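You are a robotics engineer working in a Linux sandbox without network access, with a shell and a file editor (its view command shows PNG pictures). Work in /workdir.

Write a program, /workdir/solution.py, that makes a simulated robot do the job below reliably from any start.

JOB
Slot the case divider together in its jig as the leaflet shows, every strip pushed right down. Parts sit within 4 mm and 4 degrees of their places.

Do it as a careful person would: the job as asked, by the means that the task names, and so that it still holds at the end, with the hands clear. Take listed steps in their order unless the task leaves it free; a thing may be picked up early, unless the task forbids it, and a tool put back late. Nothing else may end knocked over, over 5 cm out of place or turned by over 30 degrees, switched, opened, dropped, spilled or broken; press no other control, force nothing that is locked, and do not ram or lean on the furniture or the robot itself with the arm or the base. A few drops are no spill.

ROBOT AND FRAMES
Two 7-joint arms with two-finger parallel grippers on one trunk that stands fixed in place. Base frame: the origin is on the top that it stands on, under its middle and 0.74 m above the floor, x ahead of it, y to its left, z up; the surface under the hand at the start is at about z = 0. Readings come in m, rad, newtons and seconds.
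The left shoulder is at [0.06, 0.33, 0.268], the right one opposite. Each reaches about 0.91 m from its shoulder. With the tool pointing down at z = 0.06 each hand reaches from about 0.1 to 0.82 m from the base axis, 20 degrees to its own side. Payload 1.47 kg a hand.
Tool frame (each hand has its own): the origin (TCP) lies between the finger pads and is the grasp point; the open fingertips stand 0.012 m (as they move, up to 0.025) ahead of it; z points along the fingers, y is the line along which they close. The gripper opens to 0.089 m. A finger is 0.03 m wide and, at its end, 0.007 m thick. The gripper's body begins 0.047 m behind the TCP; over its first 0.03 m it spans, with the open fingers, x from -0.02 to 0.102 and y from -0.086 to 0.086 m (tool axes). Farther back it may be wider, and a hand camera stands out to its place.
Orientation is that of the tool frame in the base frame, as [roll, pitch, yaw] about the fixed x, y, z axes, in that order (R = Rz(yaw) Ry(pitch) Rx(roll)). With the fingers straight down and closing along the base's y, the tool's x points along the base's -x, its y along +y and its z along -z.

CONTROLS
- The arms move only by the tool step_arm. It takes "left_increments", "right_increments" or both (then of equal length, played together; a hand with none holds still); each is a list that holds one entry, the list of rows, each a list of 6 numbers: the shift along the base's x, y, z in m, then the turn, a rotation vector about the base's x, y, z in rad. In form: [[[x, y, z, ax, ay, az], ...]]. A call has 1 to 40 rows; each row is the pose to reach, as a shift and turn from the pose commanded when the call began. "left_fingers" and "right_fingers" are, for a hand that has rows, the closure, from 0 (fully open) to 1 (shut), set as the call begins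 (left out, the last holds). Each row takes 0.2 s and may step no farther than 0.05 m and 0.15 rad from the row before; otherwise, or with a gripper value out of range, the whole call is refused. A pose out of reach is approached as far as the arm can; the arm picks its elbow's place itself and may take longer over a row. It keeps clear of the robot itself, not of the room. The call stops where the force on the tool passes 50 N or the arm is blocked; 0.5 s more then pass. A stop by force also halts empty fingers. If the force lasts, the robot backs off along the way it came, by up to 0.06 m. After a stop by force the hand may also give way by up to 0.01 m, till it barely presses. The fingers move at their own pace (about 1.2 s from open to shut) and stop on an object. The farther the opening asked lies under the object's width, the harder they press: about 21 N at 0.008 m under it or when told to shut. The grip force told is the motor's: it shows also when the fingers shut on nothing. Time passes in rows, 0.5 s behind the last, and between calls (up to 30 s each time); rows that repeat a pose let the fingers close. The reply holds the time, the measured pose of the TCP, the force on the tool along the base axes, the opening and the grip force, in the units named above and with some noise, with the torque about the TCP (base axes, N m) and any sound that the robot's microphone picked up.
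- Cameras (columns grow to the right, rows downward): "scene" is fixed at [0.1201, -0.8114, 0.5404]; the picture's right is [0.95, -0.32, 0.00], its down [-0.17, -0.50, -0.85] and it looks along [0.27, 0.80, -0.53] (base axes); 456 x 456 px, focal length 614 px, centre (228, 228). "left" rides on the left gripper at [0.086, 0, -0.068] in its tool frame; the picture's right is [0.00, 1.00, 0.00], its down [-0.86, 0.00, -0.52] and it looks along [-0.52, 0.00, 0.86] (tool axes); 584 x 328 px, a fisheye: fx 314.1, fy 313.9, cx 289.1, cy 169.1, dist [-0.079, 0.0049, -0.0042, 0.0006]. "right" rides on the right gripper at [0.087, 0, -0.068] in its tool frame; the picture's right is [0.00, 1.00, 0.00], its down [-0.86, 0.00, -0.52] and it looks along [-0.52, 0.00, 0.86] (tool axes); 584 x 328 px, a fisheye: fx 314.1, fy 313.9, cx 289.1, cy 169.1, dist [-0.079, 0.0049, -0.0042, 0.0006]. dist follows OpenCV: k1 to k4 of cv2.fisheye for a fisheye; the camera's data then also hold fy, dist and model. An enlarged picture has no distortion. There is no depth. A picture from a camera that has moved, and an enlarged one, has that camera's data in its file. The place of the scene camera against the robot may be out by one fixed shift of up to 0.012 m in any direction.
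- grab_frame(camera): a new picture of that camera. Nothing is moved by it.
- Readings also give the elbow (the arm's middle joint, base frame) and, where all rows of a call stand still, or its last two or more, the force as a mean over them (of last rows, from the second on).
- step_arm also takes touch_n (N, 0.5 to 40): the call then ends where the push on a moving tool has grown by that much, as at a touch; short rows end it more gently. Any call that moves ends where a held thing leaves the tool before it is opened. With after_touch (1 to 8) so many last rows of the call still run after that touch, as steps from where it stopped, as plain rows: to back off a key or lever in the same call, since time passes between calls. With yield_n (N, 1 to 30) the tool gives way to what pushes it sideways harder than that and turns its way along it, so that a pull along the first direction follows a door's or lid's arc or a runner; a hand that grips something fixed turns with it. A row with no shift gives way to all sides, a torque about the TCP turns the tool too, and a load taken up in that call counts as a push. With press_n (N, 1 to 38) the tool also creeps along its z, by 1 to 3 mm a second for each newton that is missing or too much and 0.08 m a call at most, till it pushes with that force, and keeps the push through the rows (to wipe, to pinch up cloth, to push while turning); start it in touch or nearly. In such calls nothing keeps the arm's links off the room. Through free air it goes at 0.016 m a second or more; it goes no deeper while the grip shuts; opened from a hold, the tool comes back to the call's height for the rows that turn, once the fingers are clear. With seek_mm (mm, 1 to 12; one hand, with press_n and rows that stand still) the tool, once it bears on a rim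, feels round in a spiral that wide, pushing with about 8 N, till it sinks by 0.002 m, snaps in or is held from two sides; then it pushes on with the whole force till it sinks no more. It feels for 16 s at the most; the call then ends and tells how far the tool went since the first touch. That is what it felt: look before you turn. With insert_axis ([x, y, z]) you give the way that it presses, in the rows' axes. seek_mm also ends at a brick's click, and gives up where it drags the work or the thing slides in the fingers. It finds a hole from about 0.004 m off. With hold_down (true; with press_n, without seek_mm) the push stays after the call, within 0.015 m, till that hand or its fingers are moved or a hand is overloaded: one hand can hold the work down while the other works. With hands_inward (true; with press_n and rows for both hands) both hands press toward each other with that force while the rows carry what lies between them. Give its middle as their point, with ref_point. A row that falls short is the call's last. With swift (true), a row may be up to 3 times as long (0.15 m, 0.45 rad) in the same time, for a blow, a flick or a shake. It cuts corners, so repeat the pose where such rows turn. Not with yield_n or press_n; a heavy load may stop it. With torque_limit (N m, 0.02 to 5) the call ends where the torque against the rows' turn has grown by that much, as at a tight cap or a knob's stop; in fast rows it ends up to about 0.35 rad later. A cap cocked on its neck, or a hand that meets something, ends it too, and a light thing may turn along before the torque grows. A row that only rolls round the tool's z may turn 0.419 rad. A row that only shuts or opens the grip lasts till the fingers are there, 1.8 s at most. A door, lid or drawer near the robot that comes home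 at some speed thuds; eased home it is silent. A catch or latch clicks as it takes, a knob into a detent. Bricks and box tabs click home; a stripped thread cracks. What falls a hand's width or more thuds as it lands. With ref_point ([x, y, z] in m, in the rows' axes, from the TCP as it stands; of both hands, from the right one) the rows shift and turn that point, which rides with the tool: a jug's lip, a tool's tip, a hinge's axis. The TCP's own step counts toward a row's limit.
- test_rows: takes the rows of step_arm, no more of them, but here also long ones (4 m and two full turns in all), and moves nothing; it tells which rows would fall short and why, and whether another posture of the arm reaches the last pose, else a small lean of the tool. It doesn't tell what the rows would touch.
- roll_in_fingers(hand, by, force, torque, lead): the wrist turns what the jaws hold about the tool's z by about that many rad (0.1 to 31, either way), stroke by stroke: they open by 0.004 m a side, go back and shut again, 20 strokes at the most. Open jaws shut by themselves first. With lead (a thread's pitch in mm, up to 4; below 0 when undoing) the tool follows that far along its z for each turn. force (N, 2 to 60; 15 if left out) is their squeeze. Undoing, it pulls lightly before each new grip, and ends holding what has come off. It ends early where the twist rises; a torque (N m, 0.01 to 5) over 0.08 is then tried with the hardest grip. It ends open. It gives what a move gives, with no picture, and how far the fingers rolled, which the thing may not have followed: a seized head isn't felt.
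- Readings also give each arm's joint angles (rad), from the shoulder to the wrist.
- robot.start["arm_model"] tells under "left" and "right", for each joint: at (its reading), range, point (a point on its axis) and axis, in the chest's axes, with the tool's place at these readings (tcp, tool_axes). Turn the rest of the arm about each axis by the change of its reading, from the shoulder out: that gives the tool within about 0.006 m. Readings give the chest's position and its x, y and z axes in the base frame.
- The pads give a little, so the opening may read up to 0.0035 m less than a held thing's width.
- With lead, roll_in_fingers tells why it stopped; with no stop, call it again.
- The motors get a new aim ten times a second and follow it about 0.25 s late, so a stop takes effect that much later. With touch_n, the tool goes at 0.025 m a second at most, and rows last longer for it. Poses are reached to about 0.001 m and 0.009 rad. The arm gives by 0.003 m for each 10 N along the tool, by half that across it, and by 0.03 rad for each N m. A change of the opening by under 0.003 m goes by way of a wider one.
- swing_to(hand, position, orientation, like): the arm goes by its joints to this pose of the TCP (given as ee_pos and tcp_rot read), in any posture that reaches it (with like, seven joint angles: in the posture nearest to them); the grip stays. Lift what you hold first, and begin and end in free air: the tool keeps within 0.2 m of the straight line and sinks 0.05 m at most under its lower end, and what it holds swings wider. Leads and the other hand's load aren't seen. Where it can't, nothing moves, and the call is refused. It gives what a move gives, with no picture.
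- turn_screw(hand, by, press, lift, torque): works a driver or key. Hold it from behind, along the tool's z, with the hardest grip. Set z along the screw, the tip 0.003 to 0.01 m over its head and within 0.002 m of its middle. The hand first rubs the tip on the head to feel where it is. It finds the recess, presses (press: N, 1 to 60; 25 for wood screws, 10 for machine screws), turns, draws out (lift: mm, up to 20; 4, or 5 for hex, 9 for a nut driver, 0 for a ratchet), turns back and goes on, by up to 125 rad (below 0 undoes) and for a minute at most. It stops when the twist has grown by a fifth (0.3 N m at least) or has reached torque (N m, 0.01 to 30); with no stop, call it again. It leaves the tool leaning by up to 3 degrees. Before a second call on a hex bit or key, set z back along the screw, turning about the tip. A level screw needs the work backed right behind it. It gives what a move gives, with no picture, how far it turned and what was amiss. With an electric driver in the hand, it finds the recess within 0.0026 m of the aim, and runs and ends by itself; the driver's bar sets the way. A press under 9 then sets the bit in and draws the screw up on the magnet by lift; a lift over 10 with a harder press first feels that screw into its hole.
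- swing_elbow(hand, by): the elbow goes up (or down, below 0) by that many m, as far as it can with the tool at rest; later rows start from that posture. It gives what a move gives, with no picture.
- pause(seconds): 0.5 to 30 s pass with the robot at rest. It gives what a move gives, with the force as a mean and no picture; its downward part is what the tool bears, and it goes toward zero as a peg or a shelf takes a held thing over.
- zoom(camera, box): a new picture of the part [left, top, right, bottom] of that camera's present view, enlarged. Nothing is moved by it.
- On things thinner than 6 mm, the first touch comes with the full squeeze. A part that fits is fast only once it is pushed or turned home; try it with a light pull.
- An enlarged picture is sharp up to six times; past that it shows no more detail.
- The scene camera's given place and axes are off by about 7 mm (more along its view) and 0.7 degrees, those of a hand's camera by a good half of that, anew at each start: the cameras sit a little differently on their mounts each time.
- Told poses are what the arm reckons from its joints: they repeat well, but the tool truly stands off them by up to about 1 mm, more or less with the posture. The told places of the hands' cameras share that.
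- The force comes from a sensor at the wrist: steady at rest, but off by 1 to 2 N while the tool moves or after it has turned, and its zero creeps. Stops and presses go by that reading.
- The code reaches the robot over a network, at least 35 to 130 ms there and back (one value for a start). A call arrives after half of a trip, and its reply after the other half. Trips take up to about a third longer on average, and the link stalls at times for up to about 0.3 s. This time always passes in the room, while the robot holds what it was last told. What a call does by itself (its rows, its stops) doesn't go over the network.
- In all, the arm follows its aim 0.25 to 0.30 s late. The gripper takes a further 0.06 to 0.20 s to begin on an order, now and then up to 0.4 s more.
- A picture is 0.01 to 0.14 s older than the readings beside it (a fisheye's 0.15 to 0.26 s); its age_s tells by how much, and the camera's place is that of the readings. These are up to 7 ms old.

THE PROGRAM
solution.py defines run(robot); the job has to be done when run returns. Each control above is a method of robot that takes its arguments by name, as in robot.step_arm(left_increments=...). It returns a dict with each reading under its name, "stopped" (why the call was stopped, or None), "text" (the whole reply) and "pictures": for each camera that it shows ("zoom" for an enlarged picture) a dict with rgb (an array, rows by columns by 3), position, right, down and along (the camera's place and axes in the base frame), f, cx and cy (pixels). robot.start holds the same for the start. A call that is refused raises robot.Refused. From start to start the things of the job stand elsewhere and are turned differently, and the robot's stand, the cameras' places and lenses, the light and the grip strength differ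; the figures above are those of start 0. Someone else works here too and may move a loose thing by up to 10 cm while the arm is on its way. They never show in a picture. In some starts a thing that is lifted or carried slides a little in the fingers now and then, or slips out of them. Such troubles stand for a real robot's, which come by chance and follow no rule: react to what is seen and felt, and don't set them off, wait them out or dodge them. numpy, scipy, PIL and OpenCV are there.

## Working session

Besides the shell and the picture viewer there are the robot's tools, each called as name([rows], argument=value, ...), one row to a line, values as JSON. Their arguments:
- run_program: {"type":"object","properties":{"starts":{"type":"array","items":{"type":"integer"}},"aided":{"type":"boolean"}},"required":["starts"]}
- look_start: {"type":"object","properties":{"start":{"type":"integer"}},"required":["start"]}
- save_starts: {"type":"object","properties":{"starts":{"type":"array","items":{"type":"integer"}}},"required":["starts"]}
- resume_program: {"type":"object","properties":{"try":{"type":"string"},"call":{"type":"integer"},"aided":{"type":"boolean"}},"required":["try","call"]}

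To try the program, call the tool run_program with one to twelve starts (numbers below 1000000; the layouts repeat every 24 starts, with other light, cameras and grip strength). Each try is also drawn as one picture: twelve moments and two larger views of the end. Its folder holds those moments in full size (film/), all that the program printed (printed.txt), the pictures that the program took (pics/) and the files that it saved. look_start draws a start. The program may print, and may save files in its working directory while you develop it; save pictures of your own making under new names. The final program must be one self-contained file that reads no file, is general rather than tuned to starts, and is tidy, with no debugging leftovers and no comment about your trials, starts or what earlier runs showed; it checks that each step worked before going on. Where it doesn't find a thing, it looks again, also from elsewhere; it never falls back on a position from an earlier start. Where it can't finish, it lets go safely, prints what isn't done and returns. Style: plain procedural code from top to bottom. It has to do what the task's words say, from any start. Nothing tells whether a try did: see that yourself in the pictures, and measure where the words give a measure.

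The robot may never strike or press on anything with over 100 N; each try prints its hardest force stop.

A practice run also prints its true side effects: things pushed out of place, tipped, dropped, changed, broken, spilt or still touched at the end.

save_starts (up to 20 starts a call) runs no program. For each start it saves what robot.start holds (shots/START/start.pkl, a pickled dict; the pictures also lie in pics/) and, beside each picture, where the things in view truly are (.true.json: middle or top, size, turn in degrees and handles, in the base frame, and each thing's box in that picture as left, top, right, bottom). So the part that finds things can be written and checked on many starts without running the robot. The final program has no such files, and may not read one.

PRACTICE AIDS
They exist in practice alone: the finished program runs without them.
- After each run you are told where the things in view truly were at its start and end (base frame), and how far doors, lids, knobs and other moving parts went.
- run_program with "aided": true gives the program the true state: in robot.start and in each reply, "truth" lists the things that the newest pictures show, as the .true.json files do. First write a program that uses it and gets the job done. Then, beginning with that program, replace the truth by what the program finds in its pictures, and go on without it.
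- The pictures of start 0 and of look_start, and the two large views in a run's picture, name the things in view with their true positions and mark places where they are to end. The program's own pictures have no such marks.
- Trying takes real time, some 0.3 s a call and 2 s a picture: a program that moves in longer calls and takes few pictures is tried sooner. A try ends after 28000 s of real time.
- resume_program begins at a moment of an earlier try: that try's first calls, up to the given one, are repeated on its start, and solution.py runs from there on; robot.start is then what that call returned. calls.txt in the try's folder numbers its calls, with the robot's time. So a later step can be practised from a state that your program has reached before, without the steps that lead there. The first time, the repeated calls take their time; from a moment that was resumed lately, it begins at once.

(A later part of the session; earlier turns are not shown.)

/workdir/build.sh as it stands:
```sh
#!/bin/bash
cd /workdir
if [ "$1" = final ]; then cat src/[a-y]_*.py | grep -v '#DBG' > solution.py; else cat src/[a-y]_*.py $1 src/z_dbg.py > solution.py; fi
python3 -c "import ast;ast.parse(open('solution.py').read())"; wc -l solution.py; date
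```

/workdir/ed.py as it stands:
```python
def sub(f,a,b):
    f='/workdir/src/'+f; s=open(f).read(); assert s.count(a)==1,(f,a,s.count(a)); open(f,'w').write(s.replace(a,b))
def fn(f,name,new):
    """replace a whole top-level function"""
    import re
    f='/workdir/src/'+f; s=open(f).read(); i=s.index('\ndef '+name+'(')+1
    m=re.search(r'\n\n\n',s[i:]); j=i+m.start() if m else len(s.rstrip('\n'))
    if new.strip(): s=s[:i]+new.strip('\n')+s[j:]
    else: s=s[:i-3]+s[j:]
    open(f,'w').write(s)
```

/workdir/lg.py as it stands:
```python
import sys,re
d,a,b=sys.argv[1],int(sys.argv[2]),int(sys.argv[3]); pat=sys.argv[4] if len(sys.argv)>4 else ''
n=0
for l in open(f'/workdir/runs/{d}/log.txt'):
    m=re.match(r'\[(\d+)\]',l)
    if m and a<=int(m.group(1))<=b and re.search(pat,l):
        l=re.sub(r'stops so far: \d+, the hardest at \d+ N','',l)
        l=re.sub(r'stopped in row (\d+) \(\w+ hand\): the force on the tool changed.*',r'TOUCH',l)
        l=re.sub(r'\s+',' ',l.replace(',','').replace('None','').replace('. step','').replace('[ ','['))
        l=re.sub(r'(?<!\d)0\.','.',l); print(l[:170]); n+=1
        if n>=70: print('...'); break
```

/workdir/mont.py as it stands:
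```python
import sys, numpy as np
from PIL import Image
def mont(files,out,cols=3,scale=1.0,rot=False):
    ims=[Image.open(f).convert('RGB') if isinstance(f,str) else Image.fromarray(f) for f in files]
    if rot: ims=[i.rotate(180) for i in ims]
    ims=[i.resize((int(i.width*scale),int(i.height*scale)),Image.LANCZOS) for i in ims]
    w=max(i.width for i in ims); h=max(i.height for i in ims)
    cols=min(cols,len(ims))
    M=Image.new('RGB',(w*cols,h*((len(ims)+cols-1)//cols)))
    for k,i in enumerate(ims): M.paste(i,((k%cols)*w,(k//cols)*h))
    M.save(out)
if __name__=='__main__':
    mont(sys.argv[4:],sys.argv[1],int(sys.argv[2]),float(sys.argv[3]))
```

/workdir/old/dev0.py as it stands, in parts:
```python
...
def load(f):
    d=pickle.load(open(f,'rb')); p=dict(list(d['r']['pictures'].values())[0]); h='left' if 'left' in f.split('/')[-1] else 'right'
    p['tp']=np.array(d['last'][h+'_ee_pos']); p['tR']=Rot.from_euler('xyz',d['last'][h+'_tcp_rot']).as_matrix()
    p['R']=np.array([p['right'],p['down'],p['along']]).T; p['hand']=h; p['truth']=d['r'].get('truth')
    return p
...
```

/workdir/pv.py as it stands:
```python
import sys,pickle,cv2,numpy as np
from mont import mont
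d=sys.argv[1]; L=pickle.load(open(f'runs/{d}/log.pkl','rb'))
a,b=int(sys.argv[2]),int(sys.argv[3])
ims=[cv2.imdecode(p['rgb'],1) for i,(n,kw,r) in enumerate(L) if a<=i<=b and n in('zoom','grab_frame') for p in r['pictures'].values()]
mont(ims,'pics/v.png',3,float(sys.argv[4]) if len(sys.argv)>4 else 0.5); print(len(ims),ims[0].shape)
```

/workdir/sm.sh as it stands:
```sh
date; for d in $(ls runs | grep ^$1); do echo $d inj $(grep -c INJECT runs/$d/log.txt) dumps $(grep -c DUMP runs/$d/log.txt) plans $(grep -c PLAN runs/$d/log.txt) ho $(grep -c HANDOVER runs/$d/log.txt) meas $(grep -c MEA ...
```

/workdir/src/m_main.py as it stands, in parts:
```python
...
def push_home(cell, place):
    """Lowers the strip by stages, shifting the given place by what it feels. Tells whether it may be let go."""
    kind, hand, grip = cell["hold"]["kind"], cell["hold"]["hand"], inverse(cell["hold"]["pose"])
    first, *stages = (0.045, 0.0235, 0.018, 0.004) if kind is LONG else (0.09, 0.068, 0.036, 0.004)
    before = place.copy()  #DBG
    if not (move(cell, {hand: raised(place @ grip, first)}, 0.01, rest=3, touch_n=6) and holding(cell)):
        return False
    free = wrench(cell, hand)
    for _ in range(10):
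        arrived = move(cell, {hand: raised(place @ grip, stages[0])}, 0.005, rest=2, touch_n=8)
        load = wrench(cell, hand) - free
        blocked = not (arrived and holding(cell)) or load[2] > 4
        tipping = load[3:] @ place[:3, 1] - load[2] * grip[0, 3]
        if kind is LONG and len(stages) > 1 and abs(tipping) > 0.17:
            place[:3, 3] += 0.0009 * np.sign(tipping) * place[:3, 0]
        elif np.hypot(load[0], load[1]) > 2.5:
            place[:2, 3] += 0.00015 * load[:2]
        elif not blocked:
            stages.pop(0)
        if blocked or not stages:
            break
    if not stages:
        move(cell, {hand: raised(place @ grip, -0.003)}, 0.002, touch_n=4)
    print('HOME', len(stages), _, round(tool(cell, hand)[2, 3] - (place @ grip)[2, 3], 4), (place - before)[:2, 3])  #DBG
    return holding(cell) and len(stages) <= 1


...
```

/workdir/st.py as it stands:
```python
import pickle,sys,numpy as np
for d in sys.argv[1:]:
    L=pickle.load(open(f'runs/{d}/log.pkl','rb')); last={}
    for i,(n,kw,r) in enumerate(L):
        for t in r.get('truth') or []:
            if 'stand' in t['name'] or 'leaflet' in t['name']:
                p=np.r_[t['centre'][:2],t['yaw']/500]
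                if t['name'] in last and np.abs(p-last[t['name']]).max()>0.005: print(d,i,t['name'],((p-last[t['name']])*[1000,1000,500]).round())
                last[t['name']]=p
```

```bash
cd /workdir && bash sm.sh 038 | cut -c1-90; cat > hm.py <<'EOF'
import glob,sys,re,numpy as np
for f in sorted(glob.glob(f'runs/{sys.argv[1]}*/log.txt')):
    o=[]; P=[]
    for l in open(f):
        m=re.search(r'HOME (\d) (\d) (\S+) \[(.*)\]',l)
        if m: o.append('%s/%s:%s'%(m[1],m[2],','.join('%.0f'%(1e4*float(v)) for v in m[4].split()).replace('-0','0').replace('0,0','')))
        m=re.search(r'PRESS \[(.*)\]',l)
        if m: P+=[float(v) for v in m[1].split()]
    print(f[9:-8],' '.join(o),'press',min(P),max(P))
EOF
python3 hm.py 038
```

```text
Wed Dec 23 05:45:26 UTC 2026
038_start42 inj 0 dumps 0 plans 0 ho 0 meas 7
038_start52 inj 0 dumps 1 plans 1 ho 0 meas 7
[128] r 238.5 [.4333 -.2661 .1888] gap .0 stopped in row 7 (right hand): the held thing le
038_start61 inj 0 dumps 0 plans 0 ho 0 meas 7
038_start69 inj 0 dumps 0 plans 0 ho 0 meas 7
038_start70 inj 0 dumps 0 plans 0 ho 0 meas 7
038_start71 inj 0 dumps 1 plans 1 ho 0 meas 7
[153] r 300.0 [.4265 -.3579 .186] gap .0 stopped in row 7 (right hand): the held thing lef
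038_start72 inj 0 dumps 0 plans 0 ho 0 meas 7
038_start73 inj 0 dumps 0 plans 0 ho 0 meas 8
038_start74 inj 0 dumps 1 plans 1 ho 0 meas 8
038_start75 inj 0 dumps 0 plans 0 ho 0 meas 7
038_start76 inj 0 dumps 0 plans 0 ho 0 meas 7
038_start9 inj 0 dumps 0 plans 0 ho 0 meas 7
start42 0/5:0,27 0/4:0,18 0/2: 0/2: 0/2: 0/2: 0/2: press -0.0005 0.0
start52 0/2: 0/2: 0/2: 0/2: 0/2: 0/2: 0/2: press -0.0007 0.0005
start61 0/2: 0/2: 0/2: 0/2: 0/2: 0/2: 0/2: press -0.0006 0.0012
start69 0/2: 0/2: 0/2: 0/2: 0/2: 0/2: 0/2: press -0.0006 0.0005
start70 0/2: 0/2: 0/2: 0/2: 0/2: 0/2: 0/2: press -0.0003 0.0003
start71 0/2: 0/2: 0/2: 0/2: 0/2: 0/2: 0/2: press -0.0008 -0.0001
start72 0/4:0,-18 0/2: 0/2: 0/2: 0/2: 0/2: 0/2: press -0.0005 -0.0001
start73 0/7:0,32 0/2: 0/4:0,18 0/2: 2/1: 0/2: 0/2: 0/2: press -0.0013 -0.0002
start74 2/9:-2,-26 0/2: 0/2: 0/2: 0/2: 0/2: 0/2: 0/2: press -0.0008 -0.0001
start75 0/4:0,-18 0/2: 1/2: 0/2: 0/2: 0/2: 0/2: press -0.0007 -0.0001
start76 0/2: 0/2: 0/2: 0/2: 0/2: 0/2: 0/2: press -0.0008 -0.0003
start9 0/2: 0/2: 0/2: 0/2: 0/2: 0/2: 0/2: press -0.0005 0.0004
```

```bash
cd /workdir && python3 lg.py 038_start74 42 60; python3 lg.py 038_start74 0 999 'DUMP|LOOSE|PLAN';  python3 lg.py 038_start73 43 56; grep -n -B9 'HOME 2 1' runs/038_start73/log.txt | cut -c1-170 | tr -s ' '
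```

```text
[42] MEASURE .81 [.0006 -. .0053 . -.0002 . ] 
[42] truth [.309 -.051 .156] .0 0 [.116 .196] mine-truth mm [1.3 .5 1.1] 
[43] l 78.8 [.31 -.0492 .1945] F [-.1 -.2 -.1] T [.03 -.02 -.01] gap .0029 
[43] r 78.8 [.3396 -.3703 .3402] F [1.5 -.6 .4] T [.08 .23 .0] gap .0887 
[44] l 80.5 [.3706 -.0491 .1952] F [-.3 -.6 -.1] T [.09 -.05 .0] gap .0029 
[45] l 84.2 [.3694 -.0497 .1301] F [.2 .2 -.2] T [-.02 .02 .0] gap .0029 
[46] l 86.3 [.3701 -.05 .1102] F [.0 -.8 2.9] T [.38 .04 .01] gap .0029 
[47] l 87.5 [.3701 -.0499 .1102] F [-.1 -.7 2.7] T [.37 .02 .01] gap .0029 
[48] l 88.7 [.37 -.0508 .1092] F [-.5 1.2 2.6] T [.46 .04 .01] gap .0029 
[49] l 89.9 [.37 -.0512 .109] F [-.4 1.1 2.8] T [.52 .04 .0] gap .0029 
[50] l 91.1 [.3703 -.0525 .1087] F [-.3 2.5 .3] T [.18 -.02 -.02] gap .0029 
[51] l 92.3 [.3705 -.0525 .1086] F [-.4 3.5 .8] T [.12 -.01 -.03] gap .0029 
[52] l 93.5 [.3705 -.0525 .1085] F [-.2 3.3 .6] T [.14 .01 -.02] gap .0029 
[53] l 94.7 [.37 -.0524 .1084] F [.7 2.4 .0] T [.14 -.05 .02] gap .0029 
[54] l 96.1 [.3701 -.0522 .1043] F [.0 3.5 1.6] T [.04 -.01 .01] gap .0029 
[55] l 97.3 [.3701 -.0522 .1042] F [.0 3.4 1.1] T [.05 -.02 .01] gap .0029 
[55] HOME 2 9 .0189 [-.0002 -.0026] 
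[56] l 99.2 [.3699 -.0514 .1958] F [.0 -.1 -.6] T [.01 .0 .0] gap .0029 
[57] l 100.2 [.3198 -.0524 .1952] F [-.1 .1 -.2] T [-.01 -.02 .0] gap .0029 
[58] l 102.1 [.3199 .0006 .293] F [.1 .3 -.5] T [-.05 .01 .0] gap .0 heard: thud 
[59] l 103.3 [.3198 .0006 .2932] F [-.2 .3 -.2] T [-.04 -.03 -.01] gap .02 
[59] DUMP long [.32 -. .2597] 
[60] . swin l 104.9 [.3384 .5015 .3597] F [-.5 -.1 -.1] T [-.01 -.06 -.01] gap .02 
[59] DUMP long [.32 -. .2597] 
[71] LOOSE long [.32 -. .04] 5 .49 [.3168 -.0194 .0706] [-. .99 .13] [.02 -.13 .99] 
[74] PLAN 2124 0 right cost .05 opening .018 local [-. . -.012 . -. . ] lean [.13 .02 . 1.57] 
[43] MEASURE .75 [-.0018 -. -.0013 . .0055 -. ] 
[43] truth [.359 -.051 .163] .0 0 [.122 .203] mine-truth mm [-1.2 .4 .3] 
[44] l 79.7 [.3595 -.0514 .1879] F [.6 -.1 -1.6] T [.02 .1 .0] gap .0029 
[44] r 79.7 [.3398 -.3698 .341] F [1.3 .1 .6] T [.02 .2 -.02] gap .0887 
[45] l 80.7 [.4197 -.0511 .1888] F [.9 -.4 -1.2] T [.06 .12 -.01] gap .0029 
[46] l 84.4 [.4195 -.0519 .1235] F [-.1 .0 .1] T [-.01 -.01 .01] gap .0029 
[47] l 86.4 [.4201 -.053 .1046] F [-.4 1.7 3.5] T [-.44 .1 -.05] gap .0029 
[48] l 87.6 [.4201 -.053 .1046] F [-.6 -.2 2.8] T [-.4 .04 -.03] gap .0029 
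[49] l 88.7 [.4195 -.0514 .1043] F [-.2 -.8 2.6] T [-.46 -.01 .0] gap .0029 
[50] l 89.9 [.4198 -.0503 .1041] F [-.3 -1.1 2.7] T [-.46 -.01 -.02] gap .0029 
[51] l 91.1 [.4196 -.0487 .1018] F [.3 -1.2 -.5] T [-.06 .02 -.02] gap .0029 
[52] l 92.5 [.4196 -.049 .0969] F [.2 -.4 .3] T [-.09 .03 .0] gap .0029 
[53] l 94.0 [.4192 -.0499 .0852] F [-.2 -2.9 3.5] T [.44 -.02 .02] gap .0029 
[54] l 95.2 [.4196 -.05 .0849] F [-.4 -1.8 3.4] T [.4 .0 .05] gap .0029 
[55] l 96.3 [.4194 -.0498 .0845] F [.2 -.9 -.1] T [.01 .02 -.01] gap .0029 TOUCH 
[55] HOME 0 7 .0058 [-. .0032] 
[56] l 97.5 [.42 -.0489 .0842] F [.1 .0 .0] T [.0 .02 .0] gap .02 
185-[165] . step l 304.0 [0.3567, 0.1624, 0.3285] F [-0.4, -0.4, -0.6] T [0.03, -0.07, 0.02] gap 0.0887
186-[165] . step r 304.0 [0.3898, -0.02, 0.1905] F [-0.2, -0.1, -0.4] T [0.02, -0.04, 0.0] gap 0.0029
187-[166] MEASURE 0.87 [-0.0019 0. -0.0013 -0. -0.0013 -0. ]
188-[166] truth [0.357, -0.02, 0.163] 0.0 0 [0.123, 0.203] mine-truth mm [1. 0.1 0.7]
189-[167] . step l 306.6 [0.3395, 0.3704, 0.3406] F [-0.3, 0.2, 0.0] T [-0.02, -0.05, 0.0] gap 0.0887
190-[167] . step r 306.6 [0.3916, -0.0211, 0.1884] F [-0.3, -0.1, -0.4] T [0.02, -0.04, 0.01] gap 0.0029
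191-[168] . step r 308.5 [0.3918, -0.0205, 0.1686] F [0.5, -0.3, 0.1] T [0.04, 0.05, -0.01] gap 0.0029
192-[169] . step r 310.5 [0.3916, -0.0205, 0.1464] F [0.2, 0.2, -0.1] T [-0.03, 0.03, 0.01] gap 0.0029
193-[170] . step r 312.4 [0.3917, -0.0206, 0.1263] F [0.1, -0.1, -0.2] T [0.01, 0.01, 0.0] gap 0.0029 stopped in row 7 (right hand): the force on the tool changed by as
194:[170] HOME 2 1 0.0476 [0. 0.]
```

```bash
cd /workdir && python3 - <<'EOF'
from ed import *
f='m_main.py'
sub(f,'''        elif np.hypot(load[0], load[1]) > 2.5:
            place[:2, 3] += 0.00015 * load[:2]
        elif not blocked:
            stages.pop(0)
''','''        elif not blocked:
            place[:2, 3] += 0.0003 * np.clip(load[:2], -4, 4)
            stages.pop(0)
''')
EOF
(echo; echo 'SEED, WHICH, COUNT = 4, [0,1,2,3,4,5,6], 5'; cat drop.py) > d1.py; ./build.sh d1.py
```

```text
1408 solution.py
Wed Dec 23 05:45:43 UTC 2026
```

run_program(starts=[77,78,79,80,81,82,83,84,85,86], aided=true)

```text
start 77: the program ran to its end; ended at 1033 s after 466 calls; force stops 0; side effects: none; picture: runs/039_start77/film.png
truly, at the start (base frame, m): long divider strip middle [0.309, 0.304, 0.052], turned -3.0 degrees; long divider strip middle [0.307, 0.259, 0.052], turned -3.0 degrees; long divider strip middle [0.304, 0.214, 0.052], turned -3.0 degrees; short divider strip middle [0.409, -0.336, 0.052], turned -35.0 degrees; short divider strip middle [0.384, -0.373, 0.052], turned -35.0 degrees; short divider strip middle [0.358, -0.41, 0.052], turned -35.0 degrees; short divider strip middle [0.332, -0.447, 0.052], turned -35.0 degrees; leaflet middle [0.67, -0.055, 0.133], turned -98.0 degrees; short strip stand middle [0.371, -0.392, 0.018], turned -125.0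 degrees; long strip stand middle [0.307, 0.259, 0.018], turned -93.0 degrees
truly, at the end (base frame, m): long divider strip middle [0.3, -0.049, 0.052], turned -90.0 degrees; long divider strip middle [0.36, -0.049, 0.052], turned 90.0 degrees; long divider strip middle [0.42, -0.049, 0.052], turned 90.0 degrees; short divider strip middle [0.36, 0.041, 0.052], turned 0.0 degrees; short divider strip middle [0.36, -0.02, 0.052], turned 0.0 degrees; short divider strip middle [0.361, -0.08, 0.052], turned 0.0 degrees; short divider strip middle [0.361, -0.139, 0.052], turned 0.0 degrees; short strip stand middle [0.371, -0.392, 0.018], turned -125.0 degrees; long strip stand middle [0.307, 0.261, 0.018], turned -93.0 degrees
Done: all strips are slotted in and pressed down.

start 78: the program ran to its end; ended at 985 s after 455 calls; force stops 0; side effects: none; picture: runs/039_start78/film.png
truly, at the start (base frame, m): long divider strip middle [0.422, 0.294, 0.052], turned -19.0 degrees; long divider strip middle [0.407, 0.252, 0.052], turned -19.0 degrees; long divider strip middle [0.392, 0.209, 0.052], turned -19.0 degrees; short divider strip middle [0.281, -0.321, 0.052], turned 11.0 degrees; short divider strip middle [0.29, -0.365, 0.052], turned 11.0 degrees; short divider strip middle [0.298, -0.41, 0.052], turned 11.0 degrees; short divider strip middle [0.307, -0.454, 0.052], turned 11.0 degrees; long strip stand middle [0.407, 0.252, 0.018], turned -109.0 degrees; short strip stand middle [0.294, -0.387, 0.018], turned -79.0 degrees; leaflet middle [0.646, -0.14, 0.133], turned -98.0 degrees
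truly, at the end (base frame, m): long divider strip middle [0.3, -0.051, 0.052], turned -90.0 degrees; long divider strip middle [0.36, -0.051, 0.052], turned 90.0 degrees; long divider strip middle [0.42, -0.051, 0.052], turned 90.0 degrees; short divider strip middle [0.36, 0.039, 0.052], turned 0.0 degrees; short divider strip middle [0.36, -0.021, 0.052], turned 0.0 degrees; short divider strip middle [0.36, -0.081, 0.052], turned 0.0 degrees; short divider strip middle [0.36, -0.141, 0.052], turned 0.0 degrees; short strip stand middle [0.294, -0.386, 0.018], turned -79.0 degrees; long strip stand middle [0.408, 0.252, 0.018], turned -109.0 degrees
Done: all strips are slotted in and pressed down.

start 79: the program ran to its end; ended at 1314 s after 611 calls; force stops 0; side effects: none; picture: runs/039_start79/film.png
truly, at the start (base frame, m): long divider strip middle [0.334, 0.307, 0.052], turned 16.0 degrees; long divider strip middle [0.347, 0.264, 0.052], turned 16.0 degrees; long divider strip middle [0.359, 0.221, 0.052], turned 16.0 degrees; short divider strip middle [0.343, -0.324, 0.052], turned -27.0 degrees; short divider strip middle [0.322, -0.364, 0.052], turned -27.0 degrees; short divider strip middle [0.302, -0.404, 0.052], turned -27.0 degrees; short divider strip middle [0.281, -0.444, 0.052], turned -27.0 degrees; long strip stand middle [0.347, 0.264, 0.018], turned -74.0 degrees; short strip stand middle [0.312, -0.384, 0.018], turned -117.0 degrees; leaflet middle [0.584, -0.105, 0.133], turned -95.0 degrees
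truly, at the end (base frame, m): long divider strip middle [0.2, -0.051, 0.052], turned -90.0 degrees; long divider strip middle [0.26, -0.051, 0.052], turned -90.0 degrees; long divider strip middle [0.32, -0.051, 0.052], turned -90.0 degrees; short divider strip middle [0.26, 0.04, 0.052], turned 0.0 degrees; short divider strip middle [0.26, -0.02, 0.052], turned 0.0 degrees; short divider strip middle [0.26, -0.081, 0.052], turned 0.0 degrees; short divider strip middle [0.259, -0.14, 0.052], turned 0.0 degrees; short strip stand middle [0.312, -0.384, 0.018], turned -117.0 degrees; long strip stand middle [0.345, 0.267, 0.018], turned -74.0 degrees
Done: all strips are slotted in and pressed down.

start 80: the program ran to its end; ended at 1297 s after 586 calls; force stops 0; side effects: none; picture: runs/039_start80/film.png
truly, at the start (base frame, m): long divider strip middle [0.485, 0.297, 0.052], turned -8.0 degrees; long divider strip middle [0.478, 0.253, 0.052], turned -8.0 degrees; long divider strip middle [0.472, 0.208, 0.052], turned -8.0 degrees; short divider strip middle [0.365, -0.303, 0.052], turned -18.0 degrees; short divider strip middle [0.351, -0.346, 0.052], turned -18.0 degrees; short divider strip middle [0.337, -0.388, 0.052], turned -18.0 degrees; short divider strip middle [0.322, -0.431, 0.052], turned -18.0 degrees; long strip stand middle [0.478, 0.253, 0.018], turned -98.0 degrees; leaflet middle [0.634, -0.078, 0.133], turned -84.0 degrees; short strip stand middle [0.344, -0.367, 0.018], turned -108.0 degrees
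truly, at the end (base frame, m): long divider strip middle [0.3, -0.051, 0.052], turned 90.0 degrees; long divider strip middle [0.36, -0.051, 0.052], turned -90.0 degrees; long divider strip middle [0.42, -0.051, 0.052], turned 90.0 degrees; short divider strip middle [0.36, 0.04, 0.052], turned 0.0 degrees; short divider strip middle [0.36, -0.021, 0.052], turned 0.0 degrees; short divider strip middle [0.36, -0.081, 0.052], turned 0.0 degrees; short divider strip middle [0.36, -0.14, 0.052], turned 0.0 degrees; short strip stand middle [0.343, -0.369, 0.018], turned -108.0 degrees; long strip stand middle [0.479, 0.254, 0.018], turned -97.0 degrees
Done: all strips are slotted in and pressed down.

start 81: the program ran to its end; ended at 786 s after 366 calls; force stops 0; side effects: none; picture: runs/039_start81/film.png
truly, at the start (base frame, m): long divider strip middle [0.346, 0.285, 0.052], turned -25.0 degrees; long divider strip middle [0.327, 0.244, 0.052], turned -25.0 degrees; long divider strip middle [0.308, 0.203, 0.052], turned -25.0 degrees; short divider strip middle [0.384, -0.276, 0.052], turned -6.0 degrees; short divider strip middle [0.379, -0.321, 0.052], turned -6.0 degrees; short divider strip middle [0.375, -0.366, 0.052], turned -6.0 degrees; short divider strip middle [0.37, -0.411, 0.052], turned -6.0 degrees; short strip stand middle [0.377, -0.343, 0.018], turned -96.0 degrees; long strip stand middle [0.327, 0.244, 0.018], turned -115.0 degrees; leaflet middle [0.634, -0.048, 0.133], turned -92.0 degrees
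truly, at the end (base frame, m): long divider strip middle [0.3, -0.051, 0.052], turned -90.0 degrees; long divider strip middle [0.36, -0.051, 0.052], turned -90.0 degrees; long divider strip middle [0.42, -0.051, 0.052], turned -90.0 degrees; short divider strip middle [0.36, 0.039, 0.052], turned 0.0 degrees; short divider strip middle [0.36, -0.021, 0.052], turned 0.0 degrees; short divider strip middle [0.36, -0.081, 0.052], turned 0.0 degrees; short divider strip middle [0.36, -0.141, 0.052], turned 0.0 degrees; short strip stand middle [0.377, -0.339, 0.018], turned -94.0 degrees; long strip stand middle [0.327, 0.244, 0.018], turned -115.0 degrees
Done: all strips are slotted in and pressed down.

start 82: the program ran to its end; ended at 895 s after 421 calls; force stops 0; side effects: none; picture: runs/039_start82/film.png
truly, at the start (base frame, m): long divider strip middle [0.376, 0.314, 0.052], turned 18.0 degrees; long divider strip middle [0.39, 0.271, 0.052], turned 18.0 degrees; long divider strip middle [0.404, 0.228, 0.052], turned 18.0 degrees; short divider strip middle [0.355, -0.328, 0.052], turned 6.0 degrees; short divider strip middle [0.36, -0.373, 0.052], turned 6.0 degrees; short divider strip middle [0.364, -0.418, 0.052], turned 6.0 degrees; short divider strip middle [0.369, -0.462, 0.052], turned 6.0 degrees; leaflet middle [0.621, -0.168, 0.133], turned -85.0 degrees; long strip stand middle [0.39, 0.271, 0.018], turned -72.0 degrees; short strip stand middle [0.362, -0.395, 0.018], turned -84.0 degrees
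truly, at the end (base frame, m): long divider strip middle [0.3, -0.05, 0.052], turned -90.0 degrees; long divider strip middle [0.36, -0.05, 0.052], turned -90.0 degrees; long divider strip middle [0.42, -0.051, 0.052], turned -90.0 degrees; short divider strip middle [0.36, 0.04, 0.052], turned 0.0 degrees; short divider strip middle [0.36, -0.02, 0.052], turned 0.0 degrees; short divider strip middle [0.36, -0.08, 0.052], turned -180.0 degrees; short divider strip middle [0.361, -0.141, 0.052], turned 0.0 degrees; short strip stand middle [0.362, -0.398, 0.018], turned -85.0 degrees; long strip stand middle [0.389, 0.273, 0.018], turned -72.0 degrees; leaflet middle [0.621, -0.168, 0.133], turned -85.0 degrees
Done: all strips are slotted in and pressed down.

start 83: the program ran to its end; ended at 979 s after 446 calls; force stops 0; side effects: none; picture: runs/039_start83/film.png
truly, at the start (base frame, m): long divider strip middle [0.314, 0.264, 0.052], turned -4.0 degrees; long divider strip middle [0.311, 0.219, 0.052], turned -4.0 degrees; long divider strip middle [0.309, 0.174, 0.052], turned -4.0 degrees; short divider strip middle [0.294, -0.317, 0.052], turned 6.0 degrees; short divider strip middle [0.299, -0.361, 0.052], turned 6.0 degrees; short divider strip middle [0.303, -0.406, 0.052], turned 6.0 degrees; short divider strip middle [0.308, -0.451, 0.052], turned 6.0 degrees; long strip stand middle [0.311, 0.219, 0.018], turned -94.0 degrees; short strip stand middle [0.301, -0.384, 0.018], turned -84.0 degrees; leaflet middle [0.657, -0.179, 0.133], turned -81.0 degrees
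truly, at the end (base frame, m): long divider strip middle [0.3, -0.049, 0.052], turned -90.0 degrees; long divider strip middle [0.36, -0.049, 0.052], turned 90.0 degrees; long divider strip middle [0.42, -0.049, 0.052], turned 90.0 degrees; short divider strip middle [0.361, 0.041, 0.052], turned 0.0 degrees; short divider strip middle [0.361, -0.02, 0.052], turned 0.0 degrees; short divider strip middle [0.361, -0.08, 0.052], turned 0.0 degrees; short divider strip middle [0.361, -0.139, 0.052], turned 0.0 degrees; short strip stand middle [0.301, -0.382, 0.018], turned -84.0 degrees; long strip stand middle [0.312, 0.222, 0.018], turned -93.0 degrees
Done: all strips are slotted in and pressed down.

start 84: the program ran to its end; ended at 1290 s after 587 calls; force stops 0; side effects: none; picture: runs/039_start84/film.png
truly, at the start (base frame, m): long divider strip middle [0.47, 0.295, 0.052], turned -1.0 degrees; long divider strip middle [0.47, 0.25, 0.052], turned -1.0 degrees; long divider strip middle [0.47, 0.205, 0.052], turned -1.0 degrees; short divider strip middle [0.476, -0.319, 0.052], turned -21.0 degrees; short divider strip middle [0.46, -0.361, 0.052], turned -21.0 degrees; short divider strip middle [0.444, -0.403, 0.052], turned -21.0 degrees; short divider strip middle [0.427, -0.445, 0.052], turned -21.0 degrees; short strip stand middle [0.452, -0.382, 0.018], turned -111.0 degrees; long strip stand middle [0.47, 0.25, 0.018], turned -91.0 degrees; leaflet middle [0.707, -0.036, 0.133], turned -92.0 degrees
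truly, at the end (base frame, m): long divider strip middle [0.3, -0.05, 0.052], turned -90.0 degrees; long divider strip middle [0.36, -0.05, 0.052], turned -90.0 degrees; long divider strip middle [0.42, -0.051, 0.052], turned 90.0 degrees; short divider strip middle [0.36, 0.04, 0.052], turned 0.0 degrees; short divider strip middle [0.36, -0.02, 0.052], turned 0.0 degrees; short divider strip middle [0.36, -0.08, 0.052], turned 0.0 degrees; short divider strip middle [0.36, -0.14, 0.052], turned 0.0 degrees; short strip stand middle [0.449, -0.392, 0.018], turned -108.0 degrees; long strip stand middle [0.47, 0.252, 0.018], turned -90.0 degrees
Done: all strips are slotted in and pressed down.

start 85: the program ran to its end; ended at 864 s after 393 calls; force stops 0; side effects: none; picture: runs/039_start85/film.png
truly, at the start (base frame, m): long divider strip middle [0.311, 0.248, 0.052], turned -3.0 degrees; long divider strip middle [0.309, 0.203, 0.052], turned -3.0 degrees; long divider strip middle [0.306, 0.158, 0.052], turned -3.0 degrees; short divider strip middle [0.422, -0.282, 0.052], turned 15.0 degrees; short divider strip middle [0.433, -0.326, 0.052], turned 15.0 degrees; short divider strip middle [0.445, -0.369, 0.052], turned 15.0 degrees; short divider strip middle [0.456, -0.413, 0.052], turned 15.0 degrees; leaflet middle [0.701, -0.06, 0.133], turned -89.0 degrees; long strip stand middle [0.309, 0.203, 0.018], turned -93.0 degrees; short strip stand middle [0.439, -0.347, 0.018], turned -75.0 degrees
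truly, at the end (base frame, m): long divider strip middle [0.3, -0.05, 0.052], turned 90.0 degrees; long divider strip middle [0.36, -0.05, 0.052], turned -90.0 degrees; long divider strip middle [0.42, -0.05, 0.052], turned 90.0 degrees; short divider strip middle [0.36, 0.04, 0.052], turned 0.0 degrees; short divider strip middle [0.36, -0.02, 0.052], turned 0.0 degrees; short divider strip middle [0.36, -0.08, 0.052], turned 0.0 degrees; short divider strip middle [0.361, -0.14, 0.052], turned 0.0 degrees; short strip stand middle [0.439, -0.347, 0.018], turned -75.0 degrees; long strip stand middle [0.309, 0.205, 0.018], turned -93.0 degrees
Done: all strips are slotted in and pressed down.

start 86: the program ran to its end; ended at 902 s after 431 calls; force stops 0; side effects: none; picture: runs/039_start86/film.png
truly, at the start (base frame, m): long divider strip middle [0.366, 0.265, 0.052], turned 15.0 degrees; long divider strip middle [0.378, 0.221, 0.052], turned 15.0 degrees; long divider strip middle [0.389, 0.178, 0.052], turned 15.0 degrees; short divider strip middle [0.342, -0.28, 0.052], turned -7.0 degrees; short divider strip middle [0.336, -0.325, 0.052], turned -7.0 degrees; short divider strip middle [0.331, -0.369, 0.052], turned -7.0 degrees; short divider strip middle [0.326, -0.414, 0.052], turned -7.0 degrees; short strip stand middle [0.334, -0.347, 0.018], turned -97.0 degrees; long strip stand middle [0.378, 0.221, 0.018], turned -75.0 degrees; leaflet middle [0.63, -0.154, 0.133], turned -88.0 degrees
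truly, at the end (base frame, m): long divider strip middle [0.25, -0.05, 0.052], turned 90.0 degrees; long divider strip middle [0.31, -0.049, 0.052], turned -90.0 degrees; long divider strip middle [0.37, -0.049, 0.052], turned -90.0 degrees; short divider strip middle [0.31, 0.04, 0.052], turned 0.0 degrees; short divider strip middle [0.31, -0.02, 0.052], turned 0.0 degrees; short divider strip middle [0.31, -0.08, 0.052], turned 0.0 degrees; short divider strip middle [0.31, -0.14, 0.052], turned 0.0 degrees; short strip stand middle [0.334, -0.346, 0.018], turned -97.0 degrees; long strip stand middle [0.377, 0.222, 0.018], turned -76.0 degrees
Done: all strips are slotted in and pressed down.
```

```bash
cd /workdir && bash sm.sh 039 | cut -c1-110 | grep -v 'the held th'; python3 hm.py 039; python3 st.py $(ls runs | grep ^039)
```

```text
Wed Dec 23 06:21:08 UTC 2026
039_start77 inj 7 dumps 7 plans 7 ho 1 meas 9
039_start78 inj 6 dumps 6 plans 6 ho 3 meas 8
039_start79 inj 8 dumps 11 plans 11 ho 2 meas 7
[391] r 849.4 [.1726 -.3185 .1787] gap .0028 right hand out of reach approached as far as the arm can: row 3 (
[393] r 851.0 [.1727 -.319 .1787] gap .0028 right hand out of reach approached as far as the arm can: row 1 (r
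[395] r 852.6 [.1727 -.319 .1787] gap .0028 right hand out of reach approached as far as the arm can: row 1 (r
[397] r 854.2 [.1727 -.319 .1787] gap .0028 right hand out of reach approached as far as the arm can: row 1 (r
[398] r 855.0 [.1727 -.319 .1787] gap .0028 right hand out of reach approached as far as the arm can: row 1 (r
[401] r 858.8 [.1729 -.3186 .2121] gap .02 right hand out of reach approached as far as the arm can: row 3 (ro
039_start80 inj 10 dumps 10 plans 10 ho 5 meas 11
039_start81 inj 4 dumps 4 plans 4 ho 1 meas 7
039_start82 inj 5 dumps 5 plans 5 ho 1 meas 8
039_start83 inj 5 dumps 7 plans 7 ho 2 meas 8
039_start84 inj 9 dumps 11 plans 11 ho 2 meas 7
039_start85 inj 5 dumps 5 plans 5 ho 1 meas 8
039_start86 inj 5 dumps 5 plans 5 ho 2 meas 7
start77 0/2:1,-3 0/2:-4,-2 0/2:0,2 0/2:-3,-1 0/2:2,-2 0/2:3,1 0/2:1,3 press -0.0005 -0.0001
start78 0/4:1,19 0/2:1,1 0/2:-1,4 0/2:0,-2 0/2:3,2 0/2:-2,2 0/2:-1,-1 press -0.0006 -0.0001
start79 1/2:1,2 0/2:-1,0 0/2:-3,3 0/2:0,1 0/2:-1,0 0/2:-2,-1 0/2:-1,1 press -0.0005 -0.0001
start80 0/5:-1,-21 0/2:-3,0 0/2:-1,2 0/2:-1,0 0/2:1,-1 0/2:2,-1 0/2:-2,0 press -0.0009 -0.0001
start81 0/2:-2,-7 0/2:-1,0 0/3:2,-8 0/2:-1,-2 0/2:5,1 0/2:5,-6 0/2:2,-1 press -0.0007 0.0001
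start82 0/2:-2,3 2/1:0,6 0/2:-7,1 0/2:-4,4 0/2:-7,-1 0/2:-10,-2 0/2:-1,0 0/2:-1,-1 press -0.0019 -0.0009
start83 0/2:-2,1 0/2:-3,-1 0/2:-1,-1 0/2:-1,-1 0/2:-1,-1 0/2:2,1 0/2:0,-1 press -0.0004 0.0
start84 0/2:-2,-2 0/2:1,0 1/2:-2,1 0/2:-1,-1 0/2:1,0 0/2:2,-1 0/2: press -0.0012 -0.0002
start85 0/2: 0/2:-1,0 0/2:-3,1 0/2: 0/2:0,1 0/2:-4,-4 0/2:1,0 press -0.0004 0.0003
start86 0/2:-3,0 0/2:-1,2 0/2:2,1 0/2:-1,0 0/2:-1,0 0/2:1,0 0/2: press -0.0007 0.0004
039_start84 431 short strip stand [-1. -6.  3.]
```

```bash
cd /workdir && python3 lg.py 039_start79 380 404 | cut -c1-150; grep '^\[391\]' runs/039_start79/log.txt; python3 - <<'EOF'
import glob,re,numpy as np,pickle
P=[]
for f in glob.glob('runs/0[23]*/log.txt'):
    for l in open(f):
        m=re.search(r'PRESS \[(.*)\]',l)
        if m: P+=[float(v) for v in m[1].split()]
P=np.sort(P)*1000; print(len(P),P[:25],P[-40:])
L=pickle.load(open('runs/039_start79/log.pkl','rb')); print([l for l in L[391][2]['text'].split('\n') if 'reach' in l or 'right_joint' in l])
EOF
```

```text
[380] . swin r 806.5 [.2961 -.2583 .3412] F [-.2 -.1 .5] T [.02 -.03 .0] gap .0888 
[381] truth [.264 -.372 .033] -15.0 92 [.012 .054] mine-truth mm [.2 -.4 1.3] 
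[381] LOOSE short [.2636 -.3726 .04 ] 5 .64 [.2642 -.3724 .0343] [-.95 .26 .15] [-.27 -.96 -.04] 
[382] . swin l 823.4 [.3402 .5002 .3595] F [-.1 -.1 .0] T [.01 -.02 .0] gap .0888 
[383] . swin r 825.4 [.3397 -.5004 .3598] F [-.6 -.8 -.4] T [.08 -.07 -.01] gap .0888 
[384] PLAN 272 0 right cost 2.12 opening .043 local [-.09 .004 -.013 -.6 -. -. ] lean [1.01 -.17 . -.35] 
[385] r 830.6 [.1662 -.4078 .2399] F [-3.0 .4 1.4] T [-.21 -.21 -.37] gap .0432 
[386] r 838.0 [.1666 -.4093 .0718] F [.1 -.1 -.2] T [.04 .01 .01] gap .0432 
[387] r 840.4 [.1713 -.3757 .0504] F [.1 .1 .1] T [-.03 .0 .0] gap .0432 
[388] r 843.8 [.1731 -.368 .0656] F [.1 2.9 3.1] T [.13 -.16 .09] gap .0032 
[389] r 846.6 [.1731 -.3702 .1048] F [.0 -.1 -.1] T [.01 .01 .01] gap .0028 
[390] r 848.2 [.1732 -.3702 .1625] F [-.2 .1 -.1] T [.01 -.01 -.03] gap .0028 
[391] r 849.4 [.1726 -.3185 .1787] F [.0 .1 -.2] T [.01 .0 .0] gap .0028 right hand out of reach approached as far as the arm can: row 3 (row 3: the a
[392] r 850.2 [.1727 -.319 .1787] F [-.1 .0 -.1] T [.0 .0 .0] gap .0028 
[393] r 851.0 [.1727 -.319 .1787] F [.0 .0 .0] T [.0 .01 .01] gap .0028 right hand out of reach approached as far as the arm can: row 1 (row 1: the ar
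[394] r 851.8 [.1727 -.319 .1787] F [-.1 -.1 .0] T [-.01 .0 -.01] gap .0028 
[395] r 852.6 [.1727 -.319 .1787] F [.0 .0 .0] T [-.01 .0 .0] gap .0028 right hand out of reach approached as far as the arm can: row 1 (row 1: the ar
[396] r 853.4 [.1727 -.319 .1787] F [.0 .0 .0] T [.0 .01 .01] gap .0028 
[397] r 854.2 [.1727 -.319 .1787] F [-.1 .0 .0] T [-.01 .0 -.01] gap .0028 right hand out of reach approached as far as the arm can: row 1 (row 1: the
[398] r 855.0 [.1727 -.319 .1787] F [.0 .0 .0] T [.0 .01 .0] gap .0028 right hand out of reach approached as far as the arm can: row 1 (row 1: the arm
[399] r 856.2 [.1736 -.3184 .1788] F [.0 -.1 -.1] T [.01 .01 .0] gap .02 
[399] DUMP short [.2653 -.3142 .1616] 
[400] . swin l 857.0 [.3402 .5002 .3595] F [-.1 .0 .2] T [.0 -.01 .0] gap .0888 
[401] r 858.8 [.1729 -.3186 .2121] F [.0 -.3 -.1] T [.02 .01 .01] gap .02 right hand out of reach approached as far as the arm can: row 3 (row 3: the 
[402] r 860.8 [.1774 -.3196 .2082] F [18.7 -4.5 -17.2] T [-.05 .56 -.24] gap .0865 
[403] r 861.8 [.1782 -.323 .2377] F [21.6 -12.3 -12.2] T [.2 .42 -.09] gap .0851 
[404] . swin r 864.9 [.0832 -.3136 .3508] F [3.6 -2.2 -3.7] T [.17 .79 -.32] gap .0888 stops so far: 1 stopped (right hand): the arm was blocked (arm 
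[391]   . step r 849.4 [0.1726, -0.3185, 0.1787] F [0.0, 0.1, -0.2] T [0.01, 0.0, 0.0] gap 0.0028 right hand out of reach, approached as far as the arm can: row 3 (row 3: the arm would meet the robot's body; short by 0.005 m and 0.0 rad)
838 [-2.  -1.9 -1.9 -1.9 -1.9 -1.7 -1.7 -1.6 -1.6 -1.6 -1.5 -1.5 -1.5 -1.4
 -1.4 -1.4 -1.4 -1.4 -1.4 -1.3 -1.3 -1.3 -1.3 -1.3 -1.3] [ 0.3  0.3  0.3  0.3  0.3  0.3  0.3  0.3  0.3  0.3  0.3  0.3  0.3  0.3
  0.3  0.4  0.4  0.4  0.4  0.4  0.4  0.4  0.4  0.4  0.5  0.5  0.5  0.5
  0.6  0.7  0.7  0.8  0.8  0.9  0.9  1.1  1.2  1.2  3.6 25.1]
['right_joint angles: [-0.543, -0.799, -0.848, 2.979, 0.176, 1.655, -0.737]', "right hand out of reach, approached as far as the arm can: row 3 (row 3: the arm would meet the robot's body; short by 0.005 m and 0.0 rad)"]
```

```bash
cd /workdir && python3 - <<'EOF'
import pickle,numpy as np
L=pickle.load(open('runs/039_start79/log.pkl','rb'))
print(L[0][2]['chest position'],L[0][2]['arm_model']['right']['point'][0],L[0][2]['arm_model']['right']['range'])
for i in (385,390,401,402,403,404,405,406):
    print(i,L[i][0],{k:np.round(v,3) for k,v in L[i][1].items() if k in('position',)},[l[:260] for l in L[i][2]['text'].split('\n') if not l.startswith(('left','right_','chest','clock')) or 'right_joint' in l])
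EOF
grep -l "blocked\|out of reach" runs/0[23]*/log.txt; python3 lg.py 039_start79 404 460 'PLAN|LOOSE|DUMP|MEAS'
```

```text
[-0.0, -0.0, 0.2679] [0.06, -0.33, 0.0] [[-3.05433, 3.05433], [-2.02458, 2.05949], [-3.05433, 3.05433], [-0.05236, 3.15905], [-3.05433, 3.05433], [-1.65806, 3.10669], [-3.05433, 3.05433]]
385 step_arm {} ['right_joint angles: [-0.415, -0.712, -0.866, 2.63, 0.162, 1.812, -0.597]', "right joints allow a turn about the tool's z of: [4.189, -3.665]"]
390 step_arm {} ['right_joint angles: [-0.367, -0.532, -1.012, 2.822, 0.178, 1.592, -0.899]', "right joints allow a turn about the tool's z of: [3.491, -1.92]"]
401 step_arm {} ['right_joint angles: [-0.96, -0.709, -0.354, 2.916, 0.377, 1.864, -0.932]', "right hand out of reach, approached as far as the arm can: row 3 (row 3: the arm would meet the robot's body; short by 0.008 m and 0.0 rad)", "right joints allow a turn about the tool's z of: [0.0, 0.0]"]
402 step_arm {} ['right_joint angles: [-0.955, -0.7, -0.347, 2.922, 0.391, 1.84, -0.92]', "right joints allow a turn about the tool's z of: [6.283, -3.491]"]
403 step_arm {} ['right_joint angles: [-0.956, -0.749, -0.34, 2.862, 0.412, 1.93, -0.864]', "right joints allow a turn about the tool's z of: [6.283, -3.491]"]
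404 swing_to {'position': array([ 0.194, -0.315,  0.356])} ['right_joint angles: [0.597, -0.913, -0.305, 2.449, 0.112, 2.361, 0.63]', 'stops so far: 1', "stopped (right hand): the arm was blocked (arm near the robot's body); the commanded pose is now the measured one"]
405 swing_to {'position': array([ 0.275, -0.463,  0.328])} ['right_joint angles: [-1.147, -0.813, 0.344, 2.361, 0.281, 1.614, 0.593]', 'stops so far: 1']
406 zoom {} ['1.41 times; it has an f, cx and cy of its own']
runs/030_start23/log.txt
runs/039_start79/log.txt
[414] LOOSE short [.2653 -.3142 .04 ] 5 .62 [.2146 -.3345 .094 ] [.74 -.12 -.67] [-.15 -.99 .01] 
[417] PLAN 773 0 right cost 1.80 opening .033 local [-.003 .002 -.013 -.295 -.447 .067] lean [1. -.33 . -.93] 
[424] DUMP short [.2212 -.3386 .2021] 
[437] LOOSE short [.2212 -.3386 .04 ] 5 .66 [.1862 -.245 .0429] [.86 -.48 .19] [.37 .83 .41] 
[449] LOOSE short [.1862 -.245 .04 ] 5 .67 [.1855 -.2454 .0402] [-.86 .48 -.19] [.37 .83 .41] 
```

```bash
cd /workdir && python3 lg.py 039_start79 417 426 | cut -c1-190; python3 lg.py 039_start79 449 490 'PLAN|LOOSE|DUMP|MEAS|HAND'; grep -n "blocked\|out of reach" runs/030_start23/log.txt | cut -c1-260 | head -3; python3 pv.py 039_start79 404 437 0.45
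```

```text
[417] PLAN 773 0 right cost 1.80 opening .033 local [-.003 .002 -.013 -.295 -.447 .067] lean [1. -.33 . -.93] 
[418] r 897.5 [.1987 -.393 .2397] F [.3 -.9 -.2] T [.09 .02 .08] gap .0329 stops so far: 1 
[419] r 903.0 [.1987 -.3934 .117] F [.0 .2 -.1] T [-.01 -.01 .0] gap .0329 stops so far: 1 
[420] r 905.4 [.2098 -.3606 .0968] F [-.1 -.1 .0] T [.0 -.01 -.02] gap .0329 stops so far: 1 
[421] r 908.8 [.2139 -.3587 .1024] F [-.3 -.1 2.9] T [.08 -.13 -.04] gap .0032 stops so far: 1 
[422] r 911.6 [.213 -.3589 .142] F [.0 -.1 -.2] T [.02 .0 .0] gap .0028 the right upper arm leant on something up to 10 N stops so far: 1 
[423] r 913.4 [.219 -.3649 .2098] F [28.0 -10.9 -16.8] T [-.58 -1.06 -.23] gap .0136 the right upper arm leant on something up to 37 N hardest press of base trunk or arm 
[424] r 914.4 [.213 -.3596 .2126] F [.0 -.2 -.3] T [.04 -.01 .0] gap .0205 the right upper arm leant on something up to 32 N hardest press of base trunk or arm so far: 35
[424] DUMP short [.2212 -.3386 .2021] 
[425] . swin l 915.1 [.3402 .5002 .3595] F [-.1 .1 -.4] T [.0 .0 .02] gap .0888 hardest press of base trunk or arm so far: 35 N stops so far: 1 
[426] r 916.7 [.2135 -.3593 .2405] F [1.7 -.7 -11.4] T [-.42 -1.12 -.01] gap .0269 the right upper arm leant on something up to 10 N hardest press of base trunk or arm so
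[449] LOOSE short [.1862 -.245 .04 ] 5 .67 [.1855 -.2454 .0402] [-.86 .48 -.19] [.37 .83 .41] 
[461] PLAN 212 9 right cost 2.79 opening .050 local [.115 -.003 -.014 .59 .436 .135] lean [-.28 .5 . -.68] 
[471] DUMP short [.2958 .0019 .258 ] 
[483] LOOSE short [.2958 .0019 .04 ] 5 .64 [.2518 -.004 .0958] [.53 -.85 . ] [.85 .53 .01] 
[486] PLAN 142 0 right cost 2.49 opening .088 local [. -.019 -.04 1.561 -. . ] lean [-. -. -. -1.01] 
245:[244]   . step l 603.0 [0.3675, -0.1057, 0.1893] F [1.6, 0.1, 1.4] T [-0.12, 0.2, 0.09] gap 0.0029 left hand out of reach, approached as far as the arm can: row 18 (row 18: the arm would meet the other arm; short by 0.006 m and 0.105 rad)
246:[244]   . step r 603.0 [0.3416, -0.2963, 0.3401] F [0.1, -0.1, -0.3] T [0.02, 0.01, 0.01] gap 0.0888 left hand out of reach, approached as far as the arm can: row 18 (row 18: the arm would meet the other arm; short by 0.006 m and 0.105 rad)
254:[250]   . step l 617.1 [0.3677, -0.1056, 0.1884] F [1.7, -0.1, 1.6] T [-0.09, 0.2, 0.1] gap 0.0029 left hand out of reach, approached as far as the arm can: row 18 (row 18: the arm would meet the other arm; short by 0.006 m and 0.105 rad)
10 (584, 584, 3)
```

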